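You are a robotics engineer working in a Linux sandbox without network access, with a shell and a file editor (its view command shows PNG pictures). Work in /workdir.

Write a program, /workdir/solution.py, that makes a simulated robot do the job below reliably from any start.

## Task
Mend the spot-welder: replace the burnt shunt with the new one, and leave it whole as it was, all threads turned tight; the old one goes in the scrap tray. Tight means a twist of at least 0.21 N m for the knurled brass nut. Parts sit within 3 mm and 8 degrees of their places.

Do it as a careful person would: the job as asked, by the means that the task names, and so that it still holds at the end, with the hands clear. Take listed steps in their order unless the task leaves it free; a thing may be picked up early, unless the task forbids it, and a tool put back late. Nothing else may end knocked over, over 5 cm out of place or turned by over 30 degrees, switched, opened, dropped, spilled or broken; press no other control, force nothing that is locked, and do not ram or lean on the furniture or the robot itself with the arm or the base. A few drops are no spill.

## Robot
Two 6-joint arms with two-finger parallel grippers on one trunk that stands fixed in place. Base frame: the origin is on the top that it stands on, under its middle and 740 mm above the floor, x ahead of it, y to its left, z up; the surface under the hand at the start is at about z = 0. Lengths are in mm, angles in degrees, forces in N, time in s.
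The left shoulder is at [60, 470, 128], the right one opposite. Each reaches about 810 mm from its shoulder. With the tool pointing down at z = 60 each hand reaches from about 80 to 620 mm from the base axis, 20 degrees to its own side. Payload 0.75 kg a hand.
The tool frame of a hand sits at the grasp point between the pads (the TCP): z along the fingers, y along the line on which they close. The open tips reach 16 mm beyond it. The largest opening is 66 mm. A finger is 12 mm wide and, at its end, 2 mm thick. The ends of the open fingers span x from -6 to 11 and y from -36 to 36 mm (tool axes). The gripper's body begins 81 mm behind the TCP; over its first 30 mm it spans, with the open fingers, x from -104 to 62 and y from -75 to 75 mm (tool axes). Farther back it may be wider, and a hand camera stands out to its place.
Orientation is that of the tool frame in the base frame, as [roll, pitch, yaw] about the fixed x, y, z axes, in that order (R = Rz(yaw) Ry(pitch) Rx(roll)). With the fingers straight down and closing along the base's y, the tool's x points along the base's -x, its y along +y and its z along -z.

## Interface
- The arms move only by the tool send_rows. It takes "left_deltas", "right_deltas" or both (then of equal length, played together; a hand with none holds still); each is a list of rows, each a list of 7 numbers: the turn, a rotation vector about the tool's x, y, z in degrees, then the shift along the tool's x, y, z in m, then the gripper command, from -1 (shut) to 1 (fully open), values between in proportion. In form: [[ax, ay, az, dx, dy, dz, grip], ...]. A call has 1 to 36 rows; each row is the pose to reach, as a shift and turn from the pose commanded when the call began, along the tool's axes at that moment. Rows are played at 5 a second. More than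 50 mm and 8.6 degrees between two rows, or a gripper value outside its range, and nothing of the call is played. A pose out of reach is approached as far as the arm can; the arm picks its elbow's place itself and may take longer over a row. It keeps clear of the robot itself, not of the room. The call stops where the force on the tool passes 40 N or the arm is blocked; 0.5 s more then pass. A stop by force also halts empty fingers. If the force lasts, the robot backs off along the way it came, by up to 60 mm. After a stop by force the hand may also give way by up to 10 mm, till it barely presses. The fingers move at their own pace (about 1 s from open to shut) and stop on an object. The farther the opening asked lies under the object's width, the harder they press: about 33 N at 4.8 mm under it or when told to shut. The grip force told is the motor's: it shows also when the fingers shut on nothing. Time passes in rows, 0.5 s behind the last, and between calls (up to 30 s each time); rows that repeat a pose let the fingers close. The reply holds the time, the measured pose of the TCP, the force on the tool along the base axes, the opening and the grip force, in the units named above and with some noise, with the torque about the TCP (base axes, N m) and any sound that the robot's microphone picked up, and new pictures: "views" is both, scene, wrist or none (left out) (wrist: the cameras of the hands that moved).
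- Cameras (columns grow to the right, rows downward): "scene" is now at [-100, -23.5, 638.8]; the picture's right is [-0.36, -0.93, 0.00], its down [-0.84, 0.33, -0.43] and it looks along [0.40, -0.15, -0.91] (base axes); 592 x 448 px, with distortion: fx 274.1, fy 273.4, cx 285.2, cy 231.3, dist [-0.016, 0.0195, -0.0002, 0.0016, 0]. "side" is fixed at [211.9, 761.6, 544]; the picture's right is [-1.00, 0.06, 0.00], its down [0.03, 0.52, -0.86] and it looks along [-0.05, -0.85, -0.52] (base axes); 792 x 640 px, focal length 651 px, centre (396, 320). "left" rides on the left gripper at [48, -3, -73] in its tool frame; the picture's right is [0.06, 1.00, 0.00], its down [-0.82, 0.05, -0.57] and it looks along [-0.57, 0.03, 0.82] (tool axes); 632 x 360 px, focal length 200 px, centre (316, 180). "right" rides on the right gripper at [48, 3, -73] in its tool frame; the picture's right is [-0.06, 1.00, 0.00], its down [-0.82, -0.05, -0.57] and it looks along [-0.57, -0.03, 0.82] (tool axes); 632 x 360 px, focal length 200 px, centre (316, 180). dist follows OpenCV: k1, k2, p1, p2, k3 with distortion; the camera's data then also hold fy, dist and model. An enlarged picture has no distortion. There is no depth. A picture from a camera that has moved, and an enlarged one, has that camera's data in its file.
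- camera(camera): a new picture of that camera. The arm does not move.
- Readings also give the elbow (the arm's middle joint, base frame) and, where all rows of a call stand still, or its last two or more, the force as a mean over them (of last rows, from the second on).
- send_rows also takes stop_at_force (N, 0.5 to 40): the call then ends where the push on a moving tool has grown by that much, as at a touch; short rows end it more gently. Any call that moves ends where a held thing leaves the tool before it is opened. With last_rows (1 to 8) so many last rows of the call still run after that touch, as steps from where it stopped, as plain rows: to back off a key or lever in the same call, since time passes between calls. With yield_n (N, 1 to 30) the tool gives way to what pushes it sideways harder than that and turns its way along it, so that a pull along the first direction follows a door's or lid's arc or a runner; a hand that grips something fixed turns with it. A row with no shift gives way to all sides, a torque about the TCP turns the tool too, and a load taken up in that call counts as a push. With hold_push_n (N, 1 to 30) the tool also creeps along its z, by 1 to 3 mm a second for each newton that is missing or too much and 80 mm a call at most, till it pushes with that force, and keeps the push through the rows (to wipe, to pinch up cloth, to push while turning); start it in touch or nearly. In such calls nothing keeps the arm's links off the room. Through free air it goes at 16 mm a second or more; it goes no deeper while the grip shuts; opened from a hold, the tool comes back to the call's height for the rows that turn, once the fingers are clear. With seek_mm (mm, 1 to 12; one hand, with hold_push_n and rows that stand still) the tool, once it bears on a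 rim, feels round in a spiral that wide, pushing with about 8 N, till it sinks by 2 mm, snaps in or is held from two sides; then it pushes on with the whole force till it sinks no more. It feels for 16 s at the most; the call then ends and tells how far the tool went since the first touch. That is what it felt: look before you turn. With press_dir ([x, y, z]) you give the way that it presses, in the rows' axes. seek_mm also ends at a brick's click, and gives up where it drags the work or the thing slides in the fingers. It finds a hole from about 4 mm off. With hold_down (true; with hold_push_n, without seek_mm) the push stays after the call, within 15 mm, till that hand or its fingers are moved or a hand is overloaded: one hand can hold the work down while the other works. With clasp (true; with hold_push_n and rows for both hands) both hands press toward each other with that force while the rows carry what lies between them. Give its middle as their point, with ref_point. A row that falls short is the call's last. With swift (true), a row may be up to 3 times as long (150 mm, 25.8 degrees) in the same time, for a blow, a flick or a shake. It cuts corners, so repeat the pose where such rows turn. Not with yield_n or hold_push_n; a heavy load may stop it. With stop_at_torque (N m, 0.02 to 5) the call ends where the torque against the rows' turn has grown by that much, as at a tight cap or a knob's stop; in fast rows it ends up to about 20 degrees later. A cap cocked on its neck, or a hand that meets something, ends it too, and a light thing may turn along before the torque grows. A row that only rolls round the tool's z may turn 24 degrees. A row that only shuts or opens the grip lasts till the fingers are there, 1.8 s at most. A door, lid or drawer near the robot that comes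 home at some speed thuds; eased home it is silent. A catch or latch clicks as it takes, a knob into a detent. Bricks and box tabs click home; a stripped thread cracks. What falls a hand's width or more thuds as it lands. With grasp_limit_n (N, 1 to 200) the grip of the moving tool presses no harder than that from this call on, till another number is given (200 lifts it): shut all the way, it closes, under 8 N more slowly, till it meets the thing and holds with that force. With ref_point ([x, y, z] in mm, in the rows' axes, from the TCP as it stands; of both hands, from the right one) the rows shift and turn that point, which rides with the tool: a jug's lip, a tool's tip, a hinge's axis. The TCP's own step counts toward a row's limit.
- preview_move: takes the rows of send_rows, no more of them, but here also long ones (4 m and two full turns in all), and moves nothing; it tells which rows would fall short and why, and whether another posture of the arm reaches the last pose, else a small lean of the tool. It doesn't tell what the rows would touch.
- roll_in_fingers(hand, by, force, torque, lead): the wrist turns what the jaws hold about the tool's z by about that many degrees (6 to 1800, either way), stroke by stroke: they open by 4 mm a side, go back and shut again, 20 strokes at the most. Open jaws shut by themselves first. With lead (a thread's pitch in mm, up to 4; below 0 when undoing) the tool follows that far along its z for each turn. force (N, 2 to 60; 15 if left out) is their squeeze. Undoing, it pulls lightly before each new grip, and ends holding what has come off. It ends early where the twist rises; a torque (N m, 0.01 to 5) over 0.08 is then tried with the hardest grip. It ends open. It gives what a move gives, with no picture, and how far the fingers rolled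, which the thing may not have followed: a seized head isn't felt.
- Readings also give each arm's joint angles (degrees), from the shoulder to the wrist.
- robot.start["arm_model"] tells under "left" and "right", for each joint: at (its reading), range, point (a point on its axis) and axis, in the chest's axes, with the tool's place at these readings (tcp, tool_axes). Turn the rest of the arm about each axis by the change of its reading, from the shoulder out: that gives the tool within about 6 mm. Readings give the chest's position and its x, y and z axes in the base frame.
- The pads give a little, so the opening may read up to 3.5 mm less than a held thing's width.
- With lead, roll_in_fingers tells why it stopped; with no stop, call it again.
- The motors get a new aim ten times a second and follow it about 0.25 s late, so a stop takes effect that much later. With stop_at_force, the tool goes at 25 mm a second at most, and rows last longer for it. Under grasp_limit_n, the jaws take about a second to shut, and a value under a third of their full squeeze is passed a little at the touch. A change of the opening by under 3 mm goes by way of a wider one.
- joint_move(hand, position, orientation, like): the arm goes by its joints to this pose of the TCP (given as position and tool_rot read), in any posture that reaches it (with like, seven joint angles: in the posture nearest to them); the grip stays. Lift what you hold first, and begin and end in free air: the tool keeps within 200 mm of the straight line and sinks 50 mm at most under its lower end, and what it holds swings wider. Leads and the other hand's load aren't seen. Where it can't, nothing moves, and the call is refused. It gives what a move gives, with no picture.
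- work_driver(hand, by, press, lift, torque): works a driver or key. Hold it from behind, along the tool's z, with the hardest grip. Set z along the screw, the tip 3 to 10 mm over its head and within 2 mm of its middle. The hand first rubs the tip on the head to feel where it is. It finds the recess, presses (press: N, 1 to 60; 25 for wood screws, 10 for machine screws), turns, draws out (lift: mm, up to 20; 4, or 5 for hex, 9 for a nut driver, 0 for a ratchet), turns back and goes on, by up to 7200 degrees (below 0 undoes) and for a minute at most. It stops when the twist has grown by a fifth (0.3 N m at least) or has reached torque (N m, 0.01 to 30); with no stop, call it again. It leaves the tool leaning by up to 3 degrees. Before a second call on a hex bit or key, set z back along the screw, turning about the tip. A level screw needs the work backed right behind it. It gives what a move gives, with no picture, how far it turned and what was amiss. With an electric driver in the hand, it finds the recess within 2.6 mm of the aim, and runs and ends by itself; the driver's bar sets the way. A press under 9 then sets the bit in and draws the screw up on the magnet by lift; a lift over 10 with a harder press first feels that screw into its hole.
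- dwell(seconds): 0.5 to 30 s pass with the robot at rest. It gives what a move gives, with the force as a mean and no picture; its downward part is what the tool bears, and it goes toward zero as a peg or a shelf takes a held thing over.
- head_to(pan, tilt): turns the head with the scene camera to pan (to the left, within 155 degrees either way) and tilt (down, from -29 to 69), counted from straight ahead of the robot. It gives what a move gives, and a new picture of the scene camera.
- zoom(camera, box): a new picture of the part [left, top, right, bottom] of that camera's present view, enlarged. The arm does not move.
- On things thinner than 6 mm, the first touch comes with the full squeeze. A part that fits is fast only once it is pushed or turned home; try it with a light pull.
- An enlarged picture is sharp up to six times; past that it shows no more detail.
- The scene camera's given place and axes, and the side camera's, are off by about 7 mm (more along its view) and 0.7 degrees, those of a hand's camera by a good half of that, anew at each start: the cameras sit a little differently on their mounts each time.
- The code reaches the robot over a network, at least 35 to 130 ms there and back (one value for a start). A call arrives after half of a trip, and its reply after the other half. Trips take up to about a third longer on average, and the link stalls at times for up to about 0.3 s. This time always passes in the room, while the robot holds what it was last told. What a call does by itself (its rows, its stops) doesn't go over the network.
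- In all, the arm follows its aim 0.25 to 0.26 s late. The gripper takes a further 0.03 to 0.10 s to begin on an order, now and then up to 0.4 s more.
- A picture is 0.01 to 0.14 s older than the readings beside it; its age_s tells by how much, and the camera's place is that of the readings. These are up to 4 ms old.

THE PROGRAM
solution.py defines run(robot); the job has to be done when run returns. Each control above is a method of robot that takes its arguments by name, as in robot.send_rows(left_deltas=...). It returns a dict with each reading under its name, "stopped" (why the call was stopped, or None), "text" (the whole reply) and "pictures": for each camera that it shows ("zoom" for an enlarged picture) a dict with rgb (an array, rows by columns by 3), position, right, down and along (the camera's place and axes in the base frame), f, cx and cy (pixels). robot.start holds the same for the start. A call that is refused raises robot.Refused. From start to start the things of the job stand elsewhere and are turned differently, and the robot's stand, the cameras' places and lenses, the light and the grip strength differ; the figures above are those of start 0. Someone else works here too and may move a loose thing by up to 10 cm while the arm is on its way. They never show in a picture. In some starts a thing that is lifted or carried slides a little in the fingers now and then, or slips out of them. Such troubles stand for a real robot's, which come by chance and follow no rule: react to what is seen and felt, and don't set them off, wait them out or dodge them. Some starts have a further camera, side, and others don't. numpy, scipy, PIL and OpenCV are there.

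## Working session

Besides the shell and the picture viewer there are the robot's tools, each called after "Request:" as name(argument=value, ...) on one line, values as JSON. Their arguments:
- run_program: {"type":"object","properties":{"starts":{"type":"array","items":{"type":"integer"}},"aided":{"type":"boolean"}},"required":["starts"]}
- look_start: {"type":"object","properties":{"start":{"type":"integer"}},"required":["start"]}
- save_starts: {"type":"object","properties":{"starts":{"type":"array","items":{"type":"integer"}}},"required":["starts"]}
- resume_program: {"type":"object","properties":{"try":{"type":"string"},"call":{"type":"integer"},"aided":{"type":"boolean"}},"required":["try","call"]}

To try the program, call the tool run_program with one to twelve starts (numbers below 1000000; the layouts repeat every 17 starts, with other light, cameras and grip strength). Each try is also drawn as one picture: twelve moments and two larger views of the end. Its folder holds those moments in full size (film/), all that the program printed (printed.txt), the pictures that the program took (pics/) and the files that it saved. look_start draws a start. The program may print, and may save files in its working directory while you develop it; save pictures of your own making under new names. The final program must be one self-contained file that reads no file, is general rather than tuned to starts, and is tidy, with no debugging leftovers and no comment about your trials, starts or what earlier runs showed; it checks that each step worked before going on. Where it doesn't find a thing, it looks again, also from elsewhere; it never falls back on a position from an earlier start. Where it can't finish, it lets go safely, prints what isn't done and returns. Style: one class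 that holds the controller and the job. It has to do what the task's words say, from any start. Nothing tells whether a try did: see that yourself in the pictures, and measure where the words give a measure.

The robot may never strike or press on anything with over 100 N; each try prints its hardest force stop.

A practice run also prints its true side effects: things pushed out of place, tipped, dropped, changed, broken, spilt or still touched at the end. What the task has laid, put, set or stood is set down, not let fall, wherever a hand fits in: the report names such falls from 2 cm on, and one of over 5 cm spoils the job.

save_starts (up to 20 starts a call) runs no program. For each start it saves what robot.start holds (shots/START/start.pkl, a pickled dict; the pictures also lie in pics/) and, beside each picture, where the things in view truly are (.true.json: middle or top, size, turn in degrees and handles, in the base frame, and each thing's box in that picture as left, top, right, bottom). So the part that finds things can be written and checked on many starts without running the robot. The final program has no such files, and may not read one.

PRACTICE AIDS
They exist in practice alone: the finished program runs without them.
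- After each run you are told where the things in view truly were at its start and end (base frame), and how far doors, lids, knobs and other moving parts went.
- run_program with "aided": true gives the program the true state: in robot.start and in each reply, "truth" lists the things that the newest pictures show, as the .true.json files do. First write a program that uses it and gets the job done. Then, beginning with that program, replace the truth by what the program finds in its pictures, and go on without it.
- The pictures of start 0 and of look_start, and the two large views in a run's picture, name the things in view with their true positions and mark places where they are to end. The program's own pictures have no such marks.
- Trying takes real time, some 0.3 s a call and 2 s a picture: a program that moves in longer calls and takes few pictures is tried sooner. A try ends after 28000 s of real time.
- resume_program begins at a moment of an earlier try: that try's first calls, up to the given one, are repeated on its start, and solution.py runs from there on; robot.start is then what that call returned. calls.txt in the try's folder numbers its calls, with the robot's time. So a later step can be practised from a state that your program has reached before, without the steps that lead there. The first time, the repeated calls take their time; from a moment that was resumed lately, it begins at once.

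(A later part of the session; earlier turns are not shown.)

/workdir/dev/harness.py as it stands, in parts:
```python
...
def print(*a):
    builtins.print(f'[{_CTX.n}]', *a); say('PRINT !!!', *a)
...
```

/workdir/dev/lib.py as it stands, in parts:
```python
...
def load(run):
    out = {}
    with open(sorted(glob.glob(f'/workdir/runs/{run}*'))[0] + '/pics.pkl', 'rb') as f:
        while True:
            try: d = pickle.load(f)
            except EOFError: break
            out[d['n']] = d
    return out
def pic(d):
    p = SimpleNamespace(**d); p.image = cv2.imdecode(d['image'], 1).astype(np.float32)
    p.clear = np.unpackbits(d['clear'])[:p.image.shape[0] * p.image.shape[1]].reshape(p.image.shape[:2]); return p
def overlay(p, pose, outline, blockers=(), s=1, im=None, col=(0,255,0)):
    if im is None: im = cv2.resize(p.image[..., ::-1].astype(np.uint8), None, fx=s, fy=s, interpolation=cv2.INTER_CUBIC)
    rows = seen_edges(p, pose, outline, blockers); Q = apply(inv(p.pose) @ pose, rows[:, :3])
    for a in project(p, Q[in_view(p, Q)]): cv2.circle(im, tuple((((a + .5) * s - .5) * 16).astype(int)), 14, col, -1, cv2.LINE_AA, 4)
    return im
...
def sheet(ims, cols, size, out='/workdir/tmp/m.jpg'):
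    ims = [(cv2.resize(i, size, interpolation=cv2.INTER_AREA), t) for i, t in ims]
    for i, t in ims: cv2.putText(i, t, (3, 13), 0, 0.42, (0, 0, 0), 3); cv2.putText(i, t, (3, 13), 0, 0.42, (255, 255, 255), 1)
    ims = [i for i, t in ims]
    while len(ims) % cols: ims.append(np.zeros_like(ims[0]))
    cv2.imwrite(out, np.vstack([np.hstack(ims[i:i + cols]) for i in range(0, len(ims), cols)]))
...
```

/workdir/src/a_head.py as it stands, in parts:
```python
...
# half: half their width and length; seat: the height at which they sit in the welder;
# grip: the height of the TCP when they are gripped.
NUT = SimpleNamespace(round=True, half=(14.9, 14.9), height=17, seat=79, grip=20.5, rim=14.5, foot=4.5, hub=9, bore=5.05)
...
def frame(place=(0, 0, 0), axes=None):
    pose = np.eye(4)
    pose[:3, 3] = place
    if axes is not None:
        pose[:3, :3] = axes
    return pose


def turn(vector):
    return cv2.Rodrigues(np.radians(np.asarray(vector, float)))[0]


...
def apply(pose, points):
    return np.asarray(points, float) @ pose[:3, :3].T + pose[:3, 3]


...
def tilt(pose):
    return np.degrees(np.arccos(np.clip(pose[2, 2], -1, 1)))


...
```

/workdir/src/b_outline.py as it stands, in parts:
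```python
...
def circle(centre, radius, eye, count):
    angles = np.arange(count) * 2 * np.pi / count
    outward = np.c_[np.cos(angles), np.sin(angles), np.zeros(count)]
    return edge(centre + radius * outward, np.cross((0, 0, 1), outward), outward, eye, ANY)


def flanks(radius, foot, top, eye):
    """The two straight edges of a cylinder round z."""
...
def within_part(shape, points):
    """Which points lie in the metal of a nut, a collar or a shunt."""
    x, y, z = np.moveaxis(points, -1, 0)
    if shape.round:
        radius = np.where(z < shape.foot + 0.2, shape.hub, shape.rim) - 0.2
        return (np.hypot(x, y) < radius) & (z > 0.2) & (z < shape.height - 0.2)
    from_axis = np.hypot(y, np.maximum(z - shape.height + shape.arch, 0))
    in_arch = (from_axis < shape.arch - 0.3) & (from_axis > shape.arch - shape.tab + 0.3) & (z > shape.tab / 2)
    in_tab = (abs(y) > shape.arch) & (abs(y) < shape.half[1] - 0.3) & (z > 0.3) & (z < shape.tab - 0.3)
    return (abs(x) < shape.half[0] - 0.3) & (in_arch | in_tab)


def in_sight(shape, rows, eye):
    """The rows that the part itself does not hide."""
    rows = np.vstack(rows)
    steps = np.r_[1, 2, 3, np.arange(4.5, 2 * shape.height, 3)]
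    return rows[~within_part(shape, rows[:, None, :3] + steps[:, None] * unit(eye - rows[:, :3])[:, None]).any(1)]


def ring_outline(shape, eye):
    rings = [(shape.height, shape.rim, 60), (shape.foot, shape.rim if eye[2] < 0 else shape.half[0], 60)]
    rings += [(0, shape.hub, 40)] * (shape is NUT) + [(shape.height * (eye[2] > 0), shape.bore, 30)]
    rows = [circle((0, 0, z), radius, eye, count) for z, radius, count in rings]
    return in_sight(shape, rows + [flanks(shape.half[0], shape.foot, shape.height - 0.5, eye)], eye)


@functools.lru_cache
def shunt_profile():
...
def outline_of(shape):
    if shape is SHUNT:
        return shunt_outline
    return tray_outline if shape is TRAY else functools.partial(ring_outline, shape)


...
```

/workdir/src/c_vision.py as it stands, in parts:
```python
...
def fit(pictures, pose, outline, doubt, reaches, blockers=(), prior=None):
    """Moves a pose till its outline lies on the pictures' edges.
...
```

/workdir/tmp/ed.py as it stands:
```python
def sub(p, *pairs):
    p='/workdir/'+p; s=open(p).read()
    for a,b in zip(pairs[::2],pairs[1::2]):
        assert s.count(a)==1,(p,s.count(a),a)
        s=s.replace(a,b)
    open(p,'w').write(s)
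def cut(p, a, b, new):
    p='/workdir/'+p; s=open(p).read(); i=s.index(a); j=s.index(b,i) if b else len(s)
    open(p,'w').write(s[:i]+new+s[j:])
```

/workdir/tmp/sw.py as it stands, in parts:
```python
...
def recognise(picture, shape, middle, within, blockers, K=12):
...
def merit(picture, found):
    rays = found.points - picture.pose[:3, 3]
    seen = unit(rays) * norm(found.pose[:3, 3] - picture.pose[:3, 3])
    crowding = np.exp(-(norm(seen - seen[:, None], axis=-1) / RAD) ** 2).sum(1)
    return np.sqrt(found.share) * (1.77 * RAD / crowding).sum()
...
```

```bash
cd /workdir && cat > tmp/v3.py <<'EOF'
exec(open('/workdir/dev/lib.py').read()); exec(open('/workdir/tmp/sw.py').read())
D = load('018_start113')
P = []
for n in (582, 586, 593, 598, 621):
    p = pic(D[n]); pose = [q[1] for q in p.parts if q[0] == 'right nut'][0]
    mid = apply(pose, (0, 0, 9)) if n != 621 else p.target
    fits = recognise(p, NUT, mid, 15, []); fits = [f for f in fits if tilt(f.pose) > 90]; f = max(fits, key=lambda f: merit(p, f))
    print(n, f.share, f.count, tilt(f.pose))
    c = apply(f.pose, (0, 0, 4.5)); P.append((p, frame(c, turn((180, 0, 0))) @ frame((0, 0, -4.5))))
for foot in (3.5, 4, 4.5, 5, 5.5, 6):
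    row = []
    for hub in (8, 8.3, 8.6, 8.9, 9.2):
        NUT.foot, NUT.hub = foot, hub
        row.append(sum(fit([p], pose, outline_of(NUT), [0.7] * 3 + [4] * 3, (10, 8, 5, 3)).count for p, pose in P))
    print(foot, [int(r) for r in row])
NUT.foot, NUT.hub = 4, 8.6
sheet([(overlay(p, fit([p], pose, outline_of(NUT), [0.7] * 3 + [4] * 3, (10, 8, 5, 3)).pose, outline_of(NUT), s=2)[:, 270:990], '') for p, pose in P[1:]], 2, (720, 720))
EOF
python3 tmp/v3.py
```

```text
582 0.7160493827160493 116 178.16999269339777
586 0.6158536585365854 101 178.7347491922711
593 0.42028985507246375 58 164.25294829500845
598 0.6323529411764706 86 177.4077694825045
621 0.625 100 175.40249826783278
3.5 [389, 411, 437, 460, 457]
4 [402, 409, 422, 477, 440]
4.5 [368, 409, 444, 471, 417]
5 [372, 432, 475, 456, 400]
5.5 [393, 475, 477, 439, 342]
6 [393, 457, 427, 434, 368]
```

View /workdir/tmp/m.jpg

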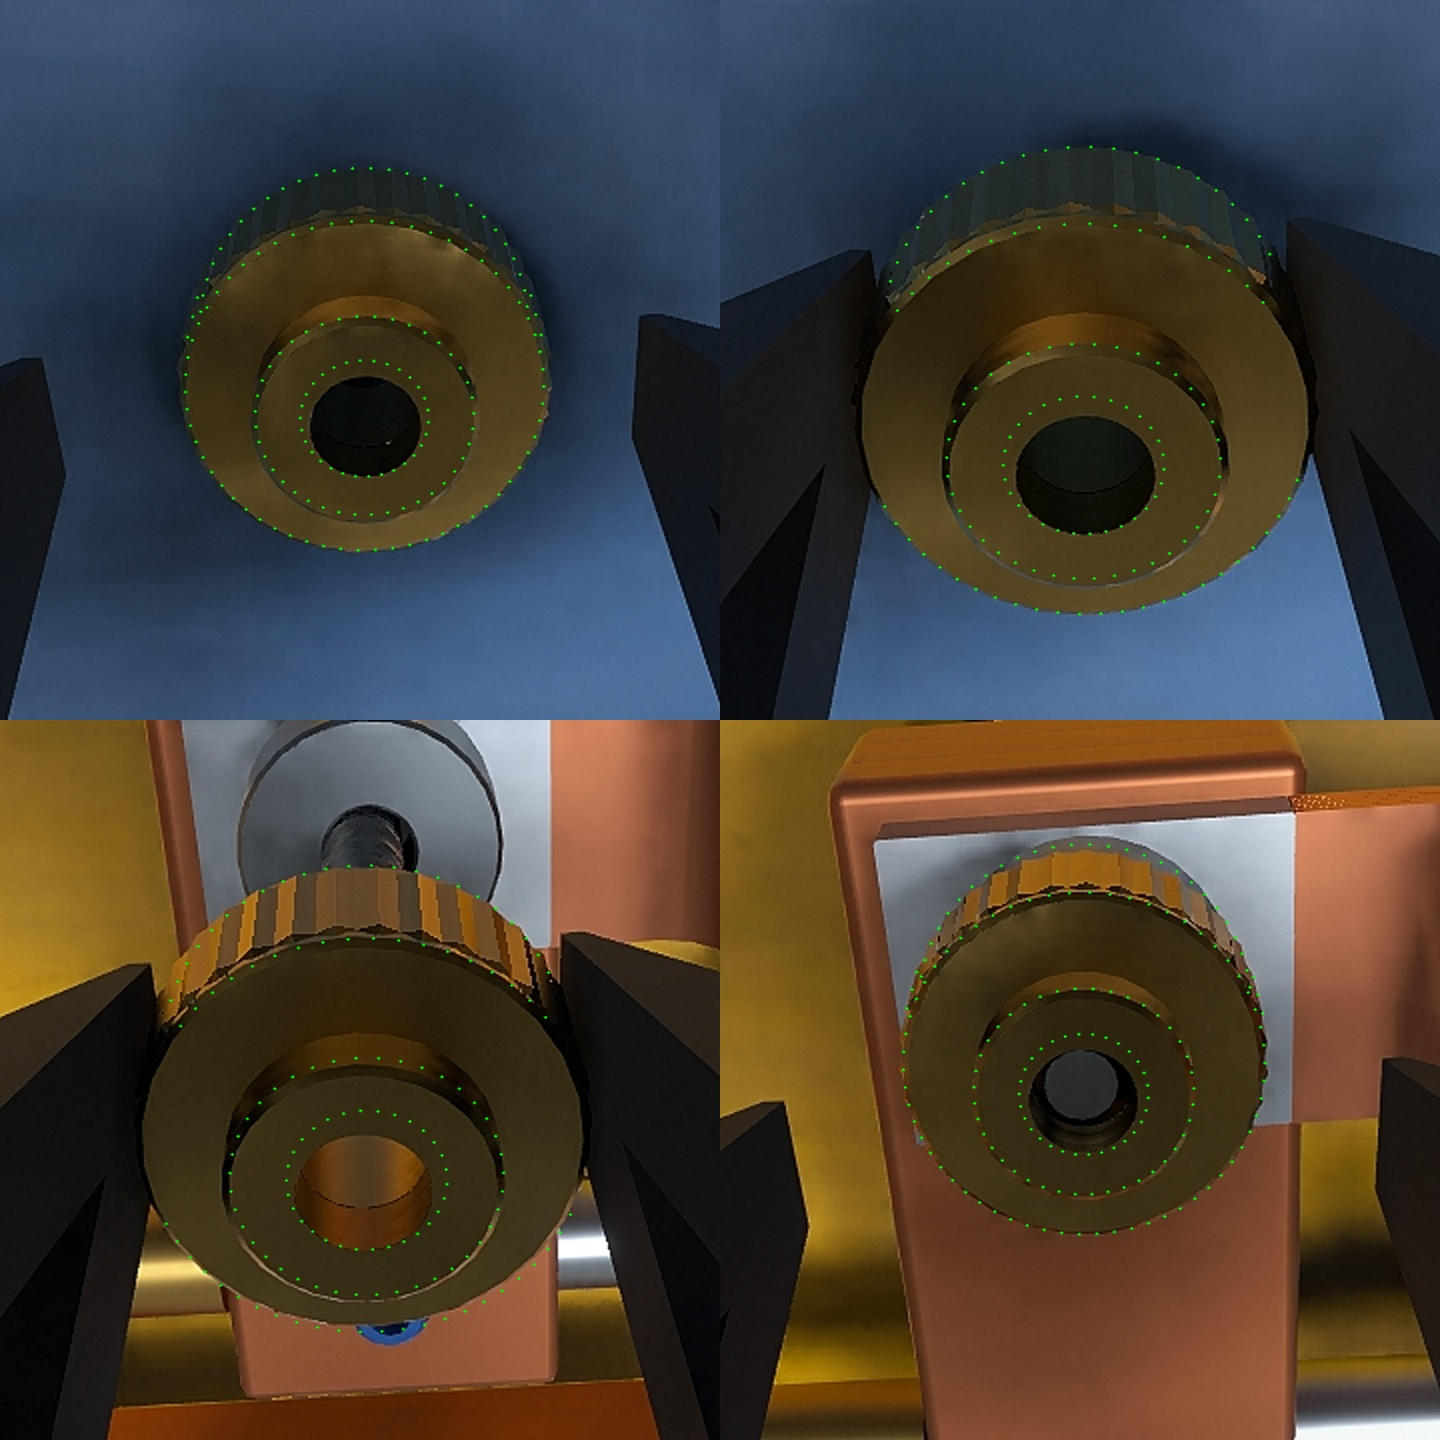

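```bash
cd /workdir && python3 - <<'EOF'
exec(open('/workdir/tmp/ed.py').read())
cut('src/b_outline.py', 'def ring_outline(', '@functools.lru_cache', '''def ring_outline(shape, eye):
    rings = shape.above if eye[2] > 0 else shape.below
    rows = [circle((0, 0, z), radius, eye, 60 if radius > 10 else 30) for z, radius in rings]
    return in_sight(shape, rows + [flanks(shape.half[0], shape.foot, shape.height - 0.5, eye)], eye)


''')
sub('src/b_outline.py', 'radius = np.where(z < shape.foot + 0.2, shape.hub, shape.rim) - 0.2', 'radius = np.where(z < shape.foot + 0.8, shape.hub, shape.half[0]) - 0.5')
cut('src/a_head.py', '# grip: the height', 'SHUNT = ', '''# grip: the height of the TCP when they are gripped; foot: where a ring's wall begins; hub: its radius under that;
# above, below: the height and the radius of each circular edge that shows from there.
NUT = SimpleNamespace(round=True, half=(14.9, 14.9), height=17, seat=79, grip=20.5, foot=4.5, hub=9,
                      above=((17, 14.5), (17, 5.05), (4.5, 14.9), (0, 8.6)),
                      below=((5, 14.5), (0, 4.3), (16.5, 14.9), (0, 8.6)))
COLLAR = SimpleNamespace(round=True, half=(13.4, 13.4), height=11, seat=68, grip=18.7, foot=0.4, hub=13.4,
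                         above=((11, 13), (11, 4.8), (0.4, 13.4)), below=((0, 13), (0, 4.8), (10.6, 13.4)))
''')
cut('tmp/v3.py', 'for foot in', None, '''for foot in (4.4, 4.7, 5, 5.3, 5.6):
  for bore in (4.15, 4.3, 4.45):
    row = []
    for hub in (8.2, 8.4, 8.6, 8.8):
        NUT.below = ((foot, 14.5), (0, bore), (16.5, 14.9), (0, hub))
        row.append(sum(fit([p], pose, outline_of(NUT), [0.7] * 3 + [4] * 3, (10, 8, 5, 3)).count for p, pose in P))
    print(foot, bore, [int(r) for r in row])
''')
EOF
python3 tmp/v3.py
```

```text
582 0.935064935064935 144 178.62536040165224
586 0.8333333333333334 130 178.6179397495679
593 0.8455284552845529 104 179.16946788653277
598 0.8617886178861789 106 177.41125464311446
621 0.7032258064516129 109 179.21137285280219
4.4 4.15 [467, 493, 473, 502]
4.4 4.3 [493, 512, 524, 506]
4.4 4.45 [454, 501, 513, 497]
4.7 4.15 [488, 503, 500, 512]
4.7 4.3 [522, 562, 544, 538]
4.7 4.45 [473, 555, 547, 529]
5 4.15 [513, 525, 539, 527]
5 4.3 [529, 577, 571, 551]
5 4.45 [501, 539, 559, 531]
5.3 4.15 [570, 550, 534, 554]
5.3 4.3 [535, 542, 555, 549]
5.3 4.45 [478, 545, 533, 548]
5.6 4.15 [590, 566, 564, 591]
5.6 4.3 [604, 554, 545, 584]
5.6 4.45 [517, 524, 538, 551]
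```

```bash
cd /workdir && ls && cat src/a_head.py src/b_outline.py src/c_vision.py
```

```text
__pycache__
dev
pics
runs
shots
solution.py
src
src_v018
start0
tmp
"""Mends the spot-welder: the burnt shunt goes to the scrap tray, the new one takes its place.

All things are found by fitting their outlines to pictures. The welder itself serves as the
target against which the cameras and the soft arms are calibrated as the work goes on.
Lengths are in mm, angles in degrees; a pose is a 4 x 4 matrix.
"""
import contextlib
import functools
import itertools
from types import SimpleNamespace

import cv2
import numpy as np
from numpy.linalg import inv, norm
from scipy.spatial.transform import Rotation

# What lies on the inner side of an edge, as against its outer side.
YELLOW, COPPER, LIGHT, GREY, DARK, RED, ANY = range(7)

# The welder, seen from the point on the bench midway between its studs; x runs toward its back.
# Each block: low corner, high corner, radius of its edges, look.
PLATE = ((-49.9, -255.2, 2.3), (150, 235.2, 8), 0, YELLOW)
LABEL = ((-5.2, 126.1, 88.4), (35, 196.4, 88.4), 0, LIGHT)
BLOCKS = (
    ((-30, 112, 10.4), (130, 210.2, 88), 8.2, GREY),
    ((-18, 43, 35.5), (18, 112, 62), 2.1, COPPER),
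    ((-18, -88.1, 35.5), (84, -43.2, 62), 2.1, COPPER),
    ((40.4, 95.4, 25), (92, 111.6, 76), 1.3, GREY),
    ((41.2, -11.8, 9), (92, 4.6, 76), 1.3, GREY),
    ((104.5, -188, 34), (129.9, 112, 65.4), 1.8, COPPER),
)
FITTINGS = (((43, 0, 27), (89, 95, 73)), ((55, -225, 40), (75, 0, 60)), ((50, -240, 30), (130, -185, 68)))
SOLIDS = tuple(block[:2] for block in BLOCKS) + FITTINGS
STUD_Y, STUD_TOP = 65.0, 92.5
THREAD_END = 87.0  # the height at which a nut leaves its thread

# The loose things, seen from the middle of their underside; the long ones lie along y.
# half: half their width and length; seat: the height at which they sit in the welder;
# grip: the height of the TCP when they are gripped; foot: where a ring's wall begins; hub: its radius under that;
# above, below: the height and the radius of each circular edge that shows from there.
NUT = SimpleNamespace(round=True, half=(14.9, 14.9), height=17, seat=79, grip=20.5, foot=4.5, hub=9,
                      above=((17, 14.5), (17, 5.05), (4.5, 14.9), (0, 8.6)),
                      below=((5, 14.5), (0, 4.3), (16.5, 14.9), (0, 8.6)))
COLLAR = SimpleNamespace(round=True, half=(13.4, 13.4), height=11, seat=68, grip=18.7, foot=0.4, hub=13.4,
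                         above=((11, 13), (11, 4.8), (0.4, 13.4)), below=((0, 13), (0, 4.8), (10.6, 13.4)))
SHUNT = SimpleNamespace(round=False, half=(15, 82), height=51, seat=62, grip=31, arch=25, tab=6, tin=44, bore=4.5)
TRAY = SimpleNamespace(round=False, half=(65, 105), height=30, floor=4)

# The cells in which the bench round the welder is mapped.
CELL = 3.0
CELLS = np.stack(np.meshgrid(np.arange(-360, 360, CELL), np.arange(-660, 660, CELL), 8.0, indexing="ij"), -1)[:, :, 0]
ON_PLATE = ((CELLS > PLATE[0]) & (CELLS < PLATE[1]))[..., :2].all(-1)

TIGHT = 0.21  # N m
CRUISE = 150.0  # the height of the TCP at which a hand and its load clear the welder
TIP = 16.0  # from the TCP to the ends of the fingers
STROKE = 324.0  # how far the hand turns a nut with one grip
LEAD = 1.25 * STROKE / 360  # how far a nut runs along its thread in a stroke
WRIST = 200.0  # from the wrist to the TCP
SLACK = np.array([0.31, 0.62, 0.38, 0.12, 0.07, 0.24])  # how far friction lets each joint trail its command
JITTER = np.array([0.07, 0.1, 0.12, 0.09, 0.1, 0.12])  # the scatter of where each joint comes to rest
JOINTS = [0, 1, 3, 4, 5, 6]  # the moving ones among the seven that are read


def expect(condition, trouble):
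    """Ends the step at hand unless all is well."""
    if not condition:
        raise RuntimeError(trouble)


# ---------------------------------------------------------------- geometry

def frame(place=(0, 0, 0), axes=None):
    pose = np.eye(4)
    pose[:3, 3] = place
    if axes is not None:
        pose[:3, :3] = axes
    return pose


def turn(vector):
    return cv2.Rodrigues(np.radians(np.asarray(vector, float)))[0]


def rotvec(pose):
    return Rotation.from_matrix(pose[:3, :3]).as_rotvec(degrees=True)


def apply(pose, points):
    return np.asarray(points, float) @ pose[:3, :3].T + pose[:3, 3]


def unit(vectors):
    return vectors / np.maximum(norm(vectors, axis=-1, keepdims=True), 1e-9)


def offset(to, start):
    """The turn and the shift, along the outer axes, that lead from one pose to another."""
    return np.r_[rotvec(to[:3, :3] @ start[:3, :3].T), to[:3, 3] - start[:3, 3]]


def nudge(pose, step):
    return frame(pose[:3, 3] + step[3:], turn(step[:3]) @ pose[:3, :3])


def raised(pose, by):
    return frame((0, 0, by)) @ pose


def aloft(pose):
    return raised(pose, max(0.0, CRUISE - pose[2, 3]))


def level(place, yaw=0.0):
    return frame(place, turn((0, 0, yaw)))


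def heading(pose):
    return np.degrees(np.arctan2(pose[1, 0], pose[0, 0]))


def tilt(pose):
    return np.degrees(np.arccos(np.clip(pose[2, 2], -1, 1)))


def downward(place, yaw=0.0, lean=0.0):
    """A tool pose with the fingers down. At yaw 0 its camera looks ahead; lean brings it over the TCP."""
    return frame(place, turn((0, 0, yaw)) @ np.diag([-1.0, 1.0, -1.0]) @ turn((0, lean, 0)))


def corners(low, high):
    return np.array(list(itertools.product(*zip(low, high))), float)


def grid(*spans):
    """All combinations of values from -half to half, for each (half, step)."""
    axes = [np.arange(-int(half / step), int(half / step) + 1) * step for half, step in spans]
    return np.stack(np.meshgrid(*axes), -1).reshape(-1, len(spans))


def behind(points, eye, low, high):
    """Which points a box hides from the eye."""
    way = eye - points
    way[abs(way) < 1e-6] = 1e-6
    first, second = (np.asarray(low) - points) / way, (np.asarray(high) - points) / way
    enter, leave = np.minimum(first, second).max(1), np.maximum(first, second).min(1)
    return (enter < leave) & (leave > 0) & (enter < 1)


# ---------------------------------------------------------------- outlines
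# An outline holds what an eye sees of a thing's edges, as rows of: point, outward normal, look.

def edge(points, along, outward, eye, look):
    normals = unit(np.cross(along, eye - points))
    normals *= np.where((normals * outward).sum(1) < 0, -1, 1)[:, None]
    return np.c_[points, normals, np.full(len(points), look)]


def line(start, end, outward, eye, look, step):
    start, end = np.asarray(start, float), np.asarray(end, float)
    count = max(1, int(norm(end - start) / step))
    points = start + np.outer((np.arange(count) + 0.5) / count, end - start)
    return edge(points, end - start, outward, eye, look)


def circle(centre, radius, eye, count):
    angles = np.arange(count) * 2 * np.pi / count
    outward = np.c_[np.cos(angles), np.sin(angles), np.zeros(count)]
    return edge(centre + radius * outward, np.cross((0, 0, 1), outward), outward, eye, ANY)


def flanks(radius, foot, top, eye):
    """The two straight edges of a cylinder round z."""
    bearing, spread = np.arctan2(eye[1], eye[0]), np.arccos(min(1.0, radius / max(norm(eye[:2]), 1e-6)))
    rows = [np.zeros((0, 7))]
    for angle in (bearing - spread, bearing + spread) if spread > 0.3 else ():
        x, y = radius * np.cos(angle), radius * np.sin(angle)
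        rows.append(line((x, y, foot), (x, y, top), (x, y, 0), eye, ANY, 1.5 * norm(eye) / norm(eye[:2])))
    return np.vstack(rows)


def block_outline(low, high, radius, look, eye, step=4.0):
    bounds = {-1: np.array(low, float) + radius, 1: np.array(high, float) - radius}
    rows = [np.zeros((0, 7))]
    for a, side_b, side_c in itertools.product(range(3), (-1, 1), (-1, 1)):
        b, c = (a + 1) % 3, (a + 2) % 3
        start, end, outward = np.zeros((3, 3))
        start[[a, b, c]] = bounds[-1][a], bounds[side_b][b], bounds[side_c][c]
        end[[a, b, c]] = bounds[1][a], start[b], start[c]
        outward[[b, c]] = side_b, side_c
        facing = (eye - start) * outward
        if facing[b] * facing[c] < 0 and end[a] - start[a] > step:
            rows.append(line(start, end, outward, eye, look, step))
            rows[-1][:, :3] += radius * rows[-1][:, 3:6]
    return np.vstack(rows)


def unhidden(rows, eye, boxes):
    for low, high in boxes:
        rows = rows[~behind(rows[:, :3], eye, low, high)]
    return rows


def welder_outline(eye):
    solids = [(np.add(block[0], -1), np.add(block[1], 1)) for block in BLOCKS] + list(FITTINGS)
    rows = [block_outline(*LABEL, eye, 3.0), unhidden(block_outline(*PLATE, eye, 5.0), eye, solids)]
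    for index, block in enumerate(BLOCKS):
        others = solids[:index] + solids[index + 1:]
        rows.append(unhidden(block_outline(*block, eye, 2.0 if index in (1, 2) else 4.0), eye, others))
    return np.vstack(rows)


def within_part(shape, points):
    """Which points lie in the metal of a nut, a collar or a shunt."""
    x, y, z = np.moveaxis(points, -1, 0)
    if shape.round:
        radius = np.where(z < shape.foot + 0.8, shape.hub, shape.half[0]) - 0.5
        return (np.hypot(x, y) < radius) & (z > 0.2) & (z < shape.height - 0.2)
    from_axis = np.hypot(y, np.maximum(z - shape.height + shape.arch, 0))
    in_arch = (from_axis < shape.arch - 0.3) & (from_axis > shape.arch - shape.tab + 0.3) & (z > shape.tab / 2)
    in_tab = (abs(y) > shape.arch) & (abs(y) < shape.half[1] - 0.3) & (z > 0.3) & (z < shape.tab - 0.3)
    return (abs(x) < shape.half[0] - 0.3) & (in_arch | in_tab)


def in_sight(shape, rows, eye):
    """The rows that the part itself does not hide."""
    rows = np.vstack(rows)
    steps = np.r_[1, 2, 3, np.arange(4.5, 2 * shape.height, 3)]
    return rows[~within_part(shape, rows[:, None, :3] + steps[:, None] * unit(eye - rows[:, :3])[:, None]).any(1)]


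def ring_outline(shape, eye):
    rings = shape.above if eye[2] > 0 else shape.below
    rows = [circle((0, 0, z), radius, eye, 60 if radius > 10 else 30) for z, radius in rings]
    return in_sight(shape, rows + [flanks(shape.half[0], shape.foot, shape.height - 0.5, eye)], eye)


@functools.lru_cache
def shunt_profile():
    """Points (y, z) along the upper face of the shunt, with that face's normals."""
    arch, tab = SHUNT.arch, SHUNT.tab
    rows = [(arch * np.sin(a), SHUNT.height - arch + arch * np.cos(a), np.sin(a), np.cos(a))
            for a in np.radians(np.arange(3, 90, 6))]
    rows += [(arch, z, 1, 0) for z in np.arange(2 * tab, SHUNT.height - arch, 3)]
    rows += [(y, tab, 0, 1) for y in np.arange(arch + tab + 1, SHUNT.half[1] - 1, 2.5)]
    return np.vstack([rows, np.multiply(rows, (-1, 1, -1, 1))])


def shunt_outline(eye):
    (width, length), profile = SHUNT.half, shunt_profile()
    normals, face = np.c_[np.zeros(len(profile)), profile[:, 2:]], SHUNT.tab * (eye[2] > 0)
    along, rows = np.cross((1, 0, 0), normals), []
    for side in (-1, 1):
        upper = np.c_[np.full(len(profile), side * width), profile[:, :2]]
        rows += [edge(upper - depth * normals, along, (side, 0, 0), eye, ANY) for depth in (0, SHUNT.tab)]
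        rows.append(circle((0, side * STUD_Y, face), SHUNT.bore, eye, 24))
        for y in (side * length, side * SHUNT.tin):
            rows.append(line((1 - width, y, face), (width - 1, y, face), (0, side, 0), eye, ANY, 2.0))
    return in_sight(SHUNT, rows, eye)


def tray_outline(eye):
    rows = []
    for axis, side in itertools.product((0, 1), (-1, 1)):
        outward, along = side * np.eye(3)[axis], np.eye(3)[1 - axis] * (TRAY.half[1 - axis] - 14)
        if side * eye[axis] > TRAY.half[axis]:
            middle = outward * (TRAY.half[axis] - 2) + (0, 0, 2)
        else:
            middle = outward * TRAY.half[axis] + (0, 0, TRAY.height)
        rows.append(line(middle - along, middle + along, outward, eye, RED, 3.0))
    return np.vstack(rows)


def outline_of(shape):
    if shape is SHUNT:
        return shunt_outline
    return tray_outline if shape is TRAY else functools.partial(ring_outline, shape)


def fingers_outline(opening, eye):
    rows = []
    for side in (-1, 1):
        for start, end, outward in (((7.0, -0.1, 16), (-1.0, -0.1, 16), (0, -1, 0)),
                                    ((8.2, 2.1, 15), (13.2, 13.4, -10), (0.3, 1, 0.5)),
                                    ((-2.7, 0.12, 14), (-16.3, 3.96, -24), (0, -1, 0))):
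            start, end = (np.array([start, end]) + (0, opening / 2, 0)) * (1, side, 1)
            rows.append(line(start, end, np.multiply(outward, (1, side, 1)), eye, DARK, norm(end - start) / 18))
    return np.vstack(rows)


# ---------------------------------------------------------------- fitting outlines to pictures

def project(picture, points):
    """Pixels of points that are given in the camera's frame."""
    return picture.centre + picture.focal * points[..., :2] / np.maximum(points[..., 2:], 3.0)


def sample(image, pixels):
    pixels = pixels.astype(np.float32)
    return cv2.remap(image, pixels[..., 0], pixels[..., 1], cv2.INTER_LINEAR, borderMode=cv2.BORDER_REPLICATE)


def tones(colours):
    """How much colours have of each look."""
    red, green, blue = np.moveaxis(colours, -1, 0)
    warm = (red - blue) / (red + blue + 30)
    copper = 2.5 * (red - green - 0.5 * np.maximum(green - blue, 0)) / (red + green + 30)
    light = 0.7 * np.log(red + green + blue + 30)
    return np.stack([warm, copper, light, -warm, -light, (red - green) / (red + green + 30)], -1)


def contrast(inner, outer, looks):
    """How well the colours on the two sides of edges suit their looks."""
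    change = tones(inner) - tones(outer)
    change = np.concatenate([change, norm(change[..., :3], axis=-1, keepdims=True)], -1)
    return np.take_along_axis(change, np.broadcast_to(looks, change.shape[:-1])[..., None], -1)[..., 0]


def in_view(picture, points):
    pixels = project(picture, points)
    size = np.array(picture.clear.shape[::-1])
    index = np.clip(pixels, 0, size - 1).astype(int)
    inside = (points[..., 2] > 20) & (pixels > 3).all(-1) & (pixels < size - 4).all(-1)
    return inside & (picture.clear[index[..., 1], index[..., 0]] > 0)


def seen_edges(picture, pose, outline, blockers=()):
    """The outline's rows that no blocker (pose, low corner, high corner) hides."""
    eye = picture.pose[:3, 3]
    rows = outline(apply(inv(pose), eye))
    for place, low, high in blockers:
        rows = rows[~behind(apply(inv(place) @ pose, rows[:, :3]), apply(inv(place), eye), low, high)]
    return rows


def search(picture, poses, outline, shifts, blur, blockers=()):
    """Tries each pose with each shift. Gives the pose whose outline has most contrast, and that contrast."""
    smooth = cv2.GaussianBlur(picture.image, (0, 0), blur / 2)
    moves = shifts @ picture.pose[:3, :3]
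    best, best_score = poses[0], -1.0
    for pose in poses:
        rows = seen_edges(picture, pose, outline, blockers)
        rows = rows[::1 + len(rows) // 200]
        if not len(rows):
            continue
        local = inv(picture.pose) @ pose
        points = apply(local, rows[:, :3]) + moves[:, None]
        pixels, across = project(picture, points), blur * unit((rows[:, 3:6] @ local[:3, :3].T)[:, :2])
        values = contrast(sample(smooth, pixels - across), sample(smooth, pixels + across), rows[:, 6].astype(int))
        shown = in_view(picture, points)
        scores = (np.tanh(np.maximum(values, -0.1) / 0.45) * shown).sum(1) / (0.75 * shown.sum(1) + 0.25 * len(rows))
        if scores.max() > best_score:
            best, best_score = frame(shifts[scores.argmax()]) @ pose, scores.max()
    return best, best_score


def edges_near(picture, pixels, normals, looks, reach):
    """For each pixel, the distances along its normal to the edges that suit its look."""
    steps = np.arange(-reach - 3, reach + 3.01, 0.5)
    lines = pixels[:, None] + steps[:, None] * normals[:, None]
    sideways = normals[:, None, ::-1] * (-1, 1)
    colours = np.mean([sample(picture.image, lines + k * sideways) for k in range(-2, 3)], 0)
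    colours = cv2.GaussianBlur(colours, (7, 1), 1.0)
    slope = 2 * norm(np.gradient(colours, axis=1), axis=2)
    before, here, after = slope[:, 5:-7], slope[:, 6:-6], slope[:, 7:-5]
    good = (here >= before) & (here > after) & (here > 4)
    good &= contrast(colours[:, 2:-10], colours[:, 10:-2], looks[:, None]) > 0.13
    good &= here > 0.3 * (here * good).max(1, keepdims=True)
    return np.where(good, steps[6:-6] + 0.25 * (before - after) / np.minimum(before - 2 * here + after, -1e-6), 1e3)


def fit(pictures, pose, outline, doubt, reaches, blockers=(), prior=None):
    """Moves a pose till its outline lies on the pictures' edges.

    doubt tells how far the turn and the shift may be from the prior. The result holds the pose,
    the share and the count of the edge points that were found, and the pose's covariance.
    """
    prior = pose if prior is None else prior
    stiffness = np.diag(1 / np.square(doubt, dtype=float))
    result = SimpleNamespace(pose=pose, share=0.0, count=0, points=np.zeros((0, 3)), spread=inv(stiffness))
    for reach in reaches:
        views = []
        for picture in pictures:
            rows, local = seen_edges(picture, pose, outline, blockers), inv(picture.pose) @ pose
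            rows = rows[in_view(picture, apply(local, rows[:, :3]))]
            if len(rows):
                pixels = project(picture, apply(local, rows[:, :3]))
                normals = unit((rows[:, 3:6] @ local[:3, :3].T)[:, :2])
                found = edges_near(picture, pixels, normals, rows[:, 6].astype(int), reach)
                views.append((picture, rows[:, :3], normals, found + (pixels * normals).sum(1)[:, None]))
        if not views:
            return result
        for step in range(5):
            errors, slopes = [], []
            for picture, points, normals, found in views:
                local = apply(inv(picture.pose) @ pose, points)
                gaps = found - (project(picture, local) * normals).sum(1)[:, None]
                errors.append(np.take_along_axis(gaps, abs(gaps).argmin(1)[:, None], 1)[:, 0])
                pull = np.c_[normals, -(normals * local[:, :2]).sum(1) / local[:, 2]] * picture.focal / local[:, 2:]
                pull = pull @ picture.pose[:3, :3].T
                slopes.append(np.c_[np.radians(np.cross(points @ pose[:3, :3].T, pull)), pull])
            errors, slopes = np.concatenate(errors), np.vstack(slopes)
            scale = max(0.9, reach / 2 * 0.7 ** step)
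            weights = 0.5 / (scale * (1 + (errors / scale) ** 2)) ** 2
            spread = inv(slopes.T @ (slopes * weights[:, None]) + stiffness)
            pose = nudge(pose, spread @ (slopes.T @ (weights * errors) - stiffness @ offset(pose, prior)))
        hits = abs(errors) < 1.3
        points = apply(pose, np.vstack([view[1] for view in views])[hits])
        result = SimpleNamespace(pose=pose, share=hits.mean(), count=hits.sum(), points=points, spread=spread)
    return result



# ---------------------------------------------------------------- maps of the bench

def bench_map(picture, welder, blockers):
    """The bench from above, cell by cell: 1 where something lies on it, -1 where it is bare, 0 where it is hidden."""
    points = apply(welder, CELLS.reshape(-1, 3))
    local = apply(inv(picture.pose), points)
    shown = in_view(picture, local)
    for place, low, high in blockers:
        shown &= ~behind(apply(inv(place), points), apply(inv(place), picture.pose[:3, 3]), low, high)
    shown = shown.reshape(CELLS.shape[:2])
    colours = sample(cv2.GaussianBlur(picture.image, (0, 0), 0.7), project(picture, local.reshape(CELLS.shape)))
    warmth = tones(colours)[..., YELLOW]
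    covered = np.zeros(shown.shape, np.float32)
    for ground, hue in ((shown & ON_PLATE, warmth), (shown & ~ON_PLATE, -warmth)):
        if ground.any():
            covered[ground] = np.clip(5 * (0.6 - hue[ground] / max(np.percentile(hue[ground], 70), 0.05)), -1, 1)
    return covered


def likely_places(covered, shape):
    """The poses, in the welder's frame, at which a shape's footprint best suits a map of the bench."""
    side = 2 * int((shape.half[1] + 50) / CELL) + 1
    patch = (np.indices((side, side)).transpose(1, 2, 0) - side // 2) * CELL
    yaws, scores = (0,) if shape.round else range(0, 180, 6), []
    for yaw in yaws:
        turned = patch @ turn((0, 0, yaw))[:2, :2]
        beyond = norm(patch, axis=-1) - shape.half[0] if shape.round else (abs(turned) - shape.half).max(-1)
        inside, around = (area / area.sum() for area in (beyond < 0, (beyond > 6) & (beyond < 22)))
        match, lopsided = (cv2.filter2D(covered, -1, kernel, borderType=cv2.BORDER_CONSTANT)
                           for kernel in (inside - around, around * np.sign(turned[..., 0])))
        scores.append(match - 0.6 * abs(lopsided))
    best, choice = np.max(scores, 0), np.argmax(scores, 0)
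    for _ in range(5):
        cell = np.unravel_index(best.argmax(), best.shape)
        if best[cell] > 0.6:
            yield level((*CELLS[cell][:2], PLATE[1][2] * ON_PLATE[cell]), yaws[choice[cell]])
        best[norm(CELLS - CELLS[cell], axis=-1) < max(30, shape.half[1])] = 0
```

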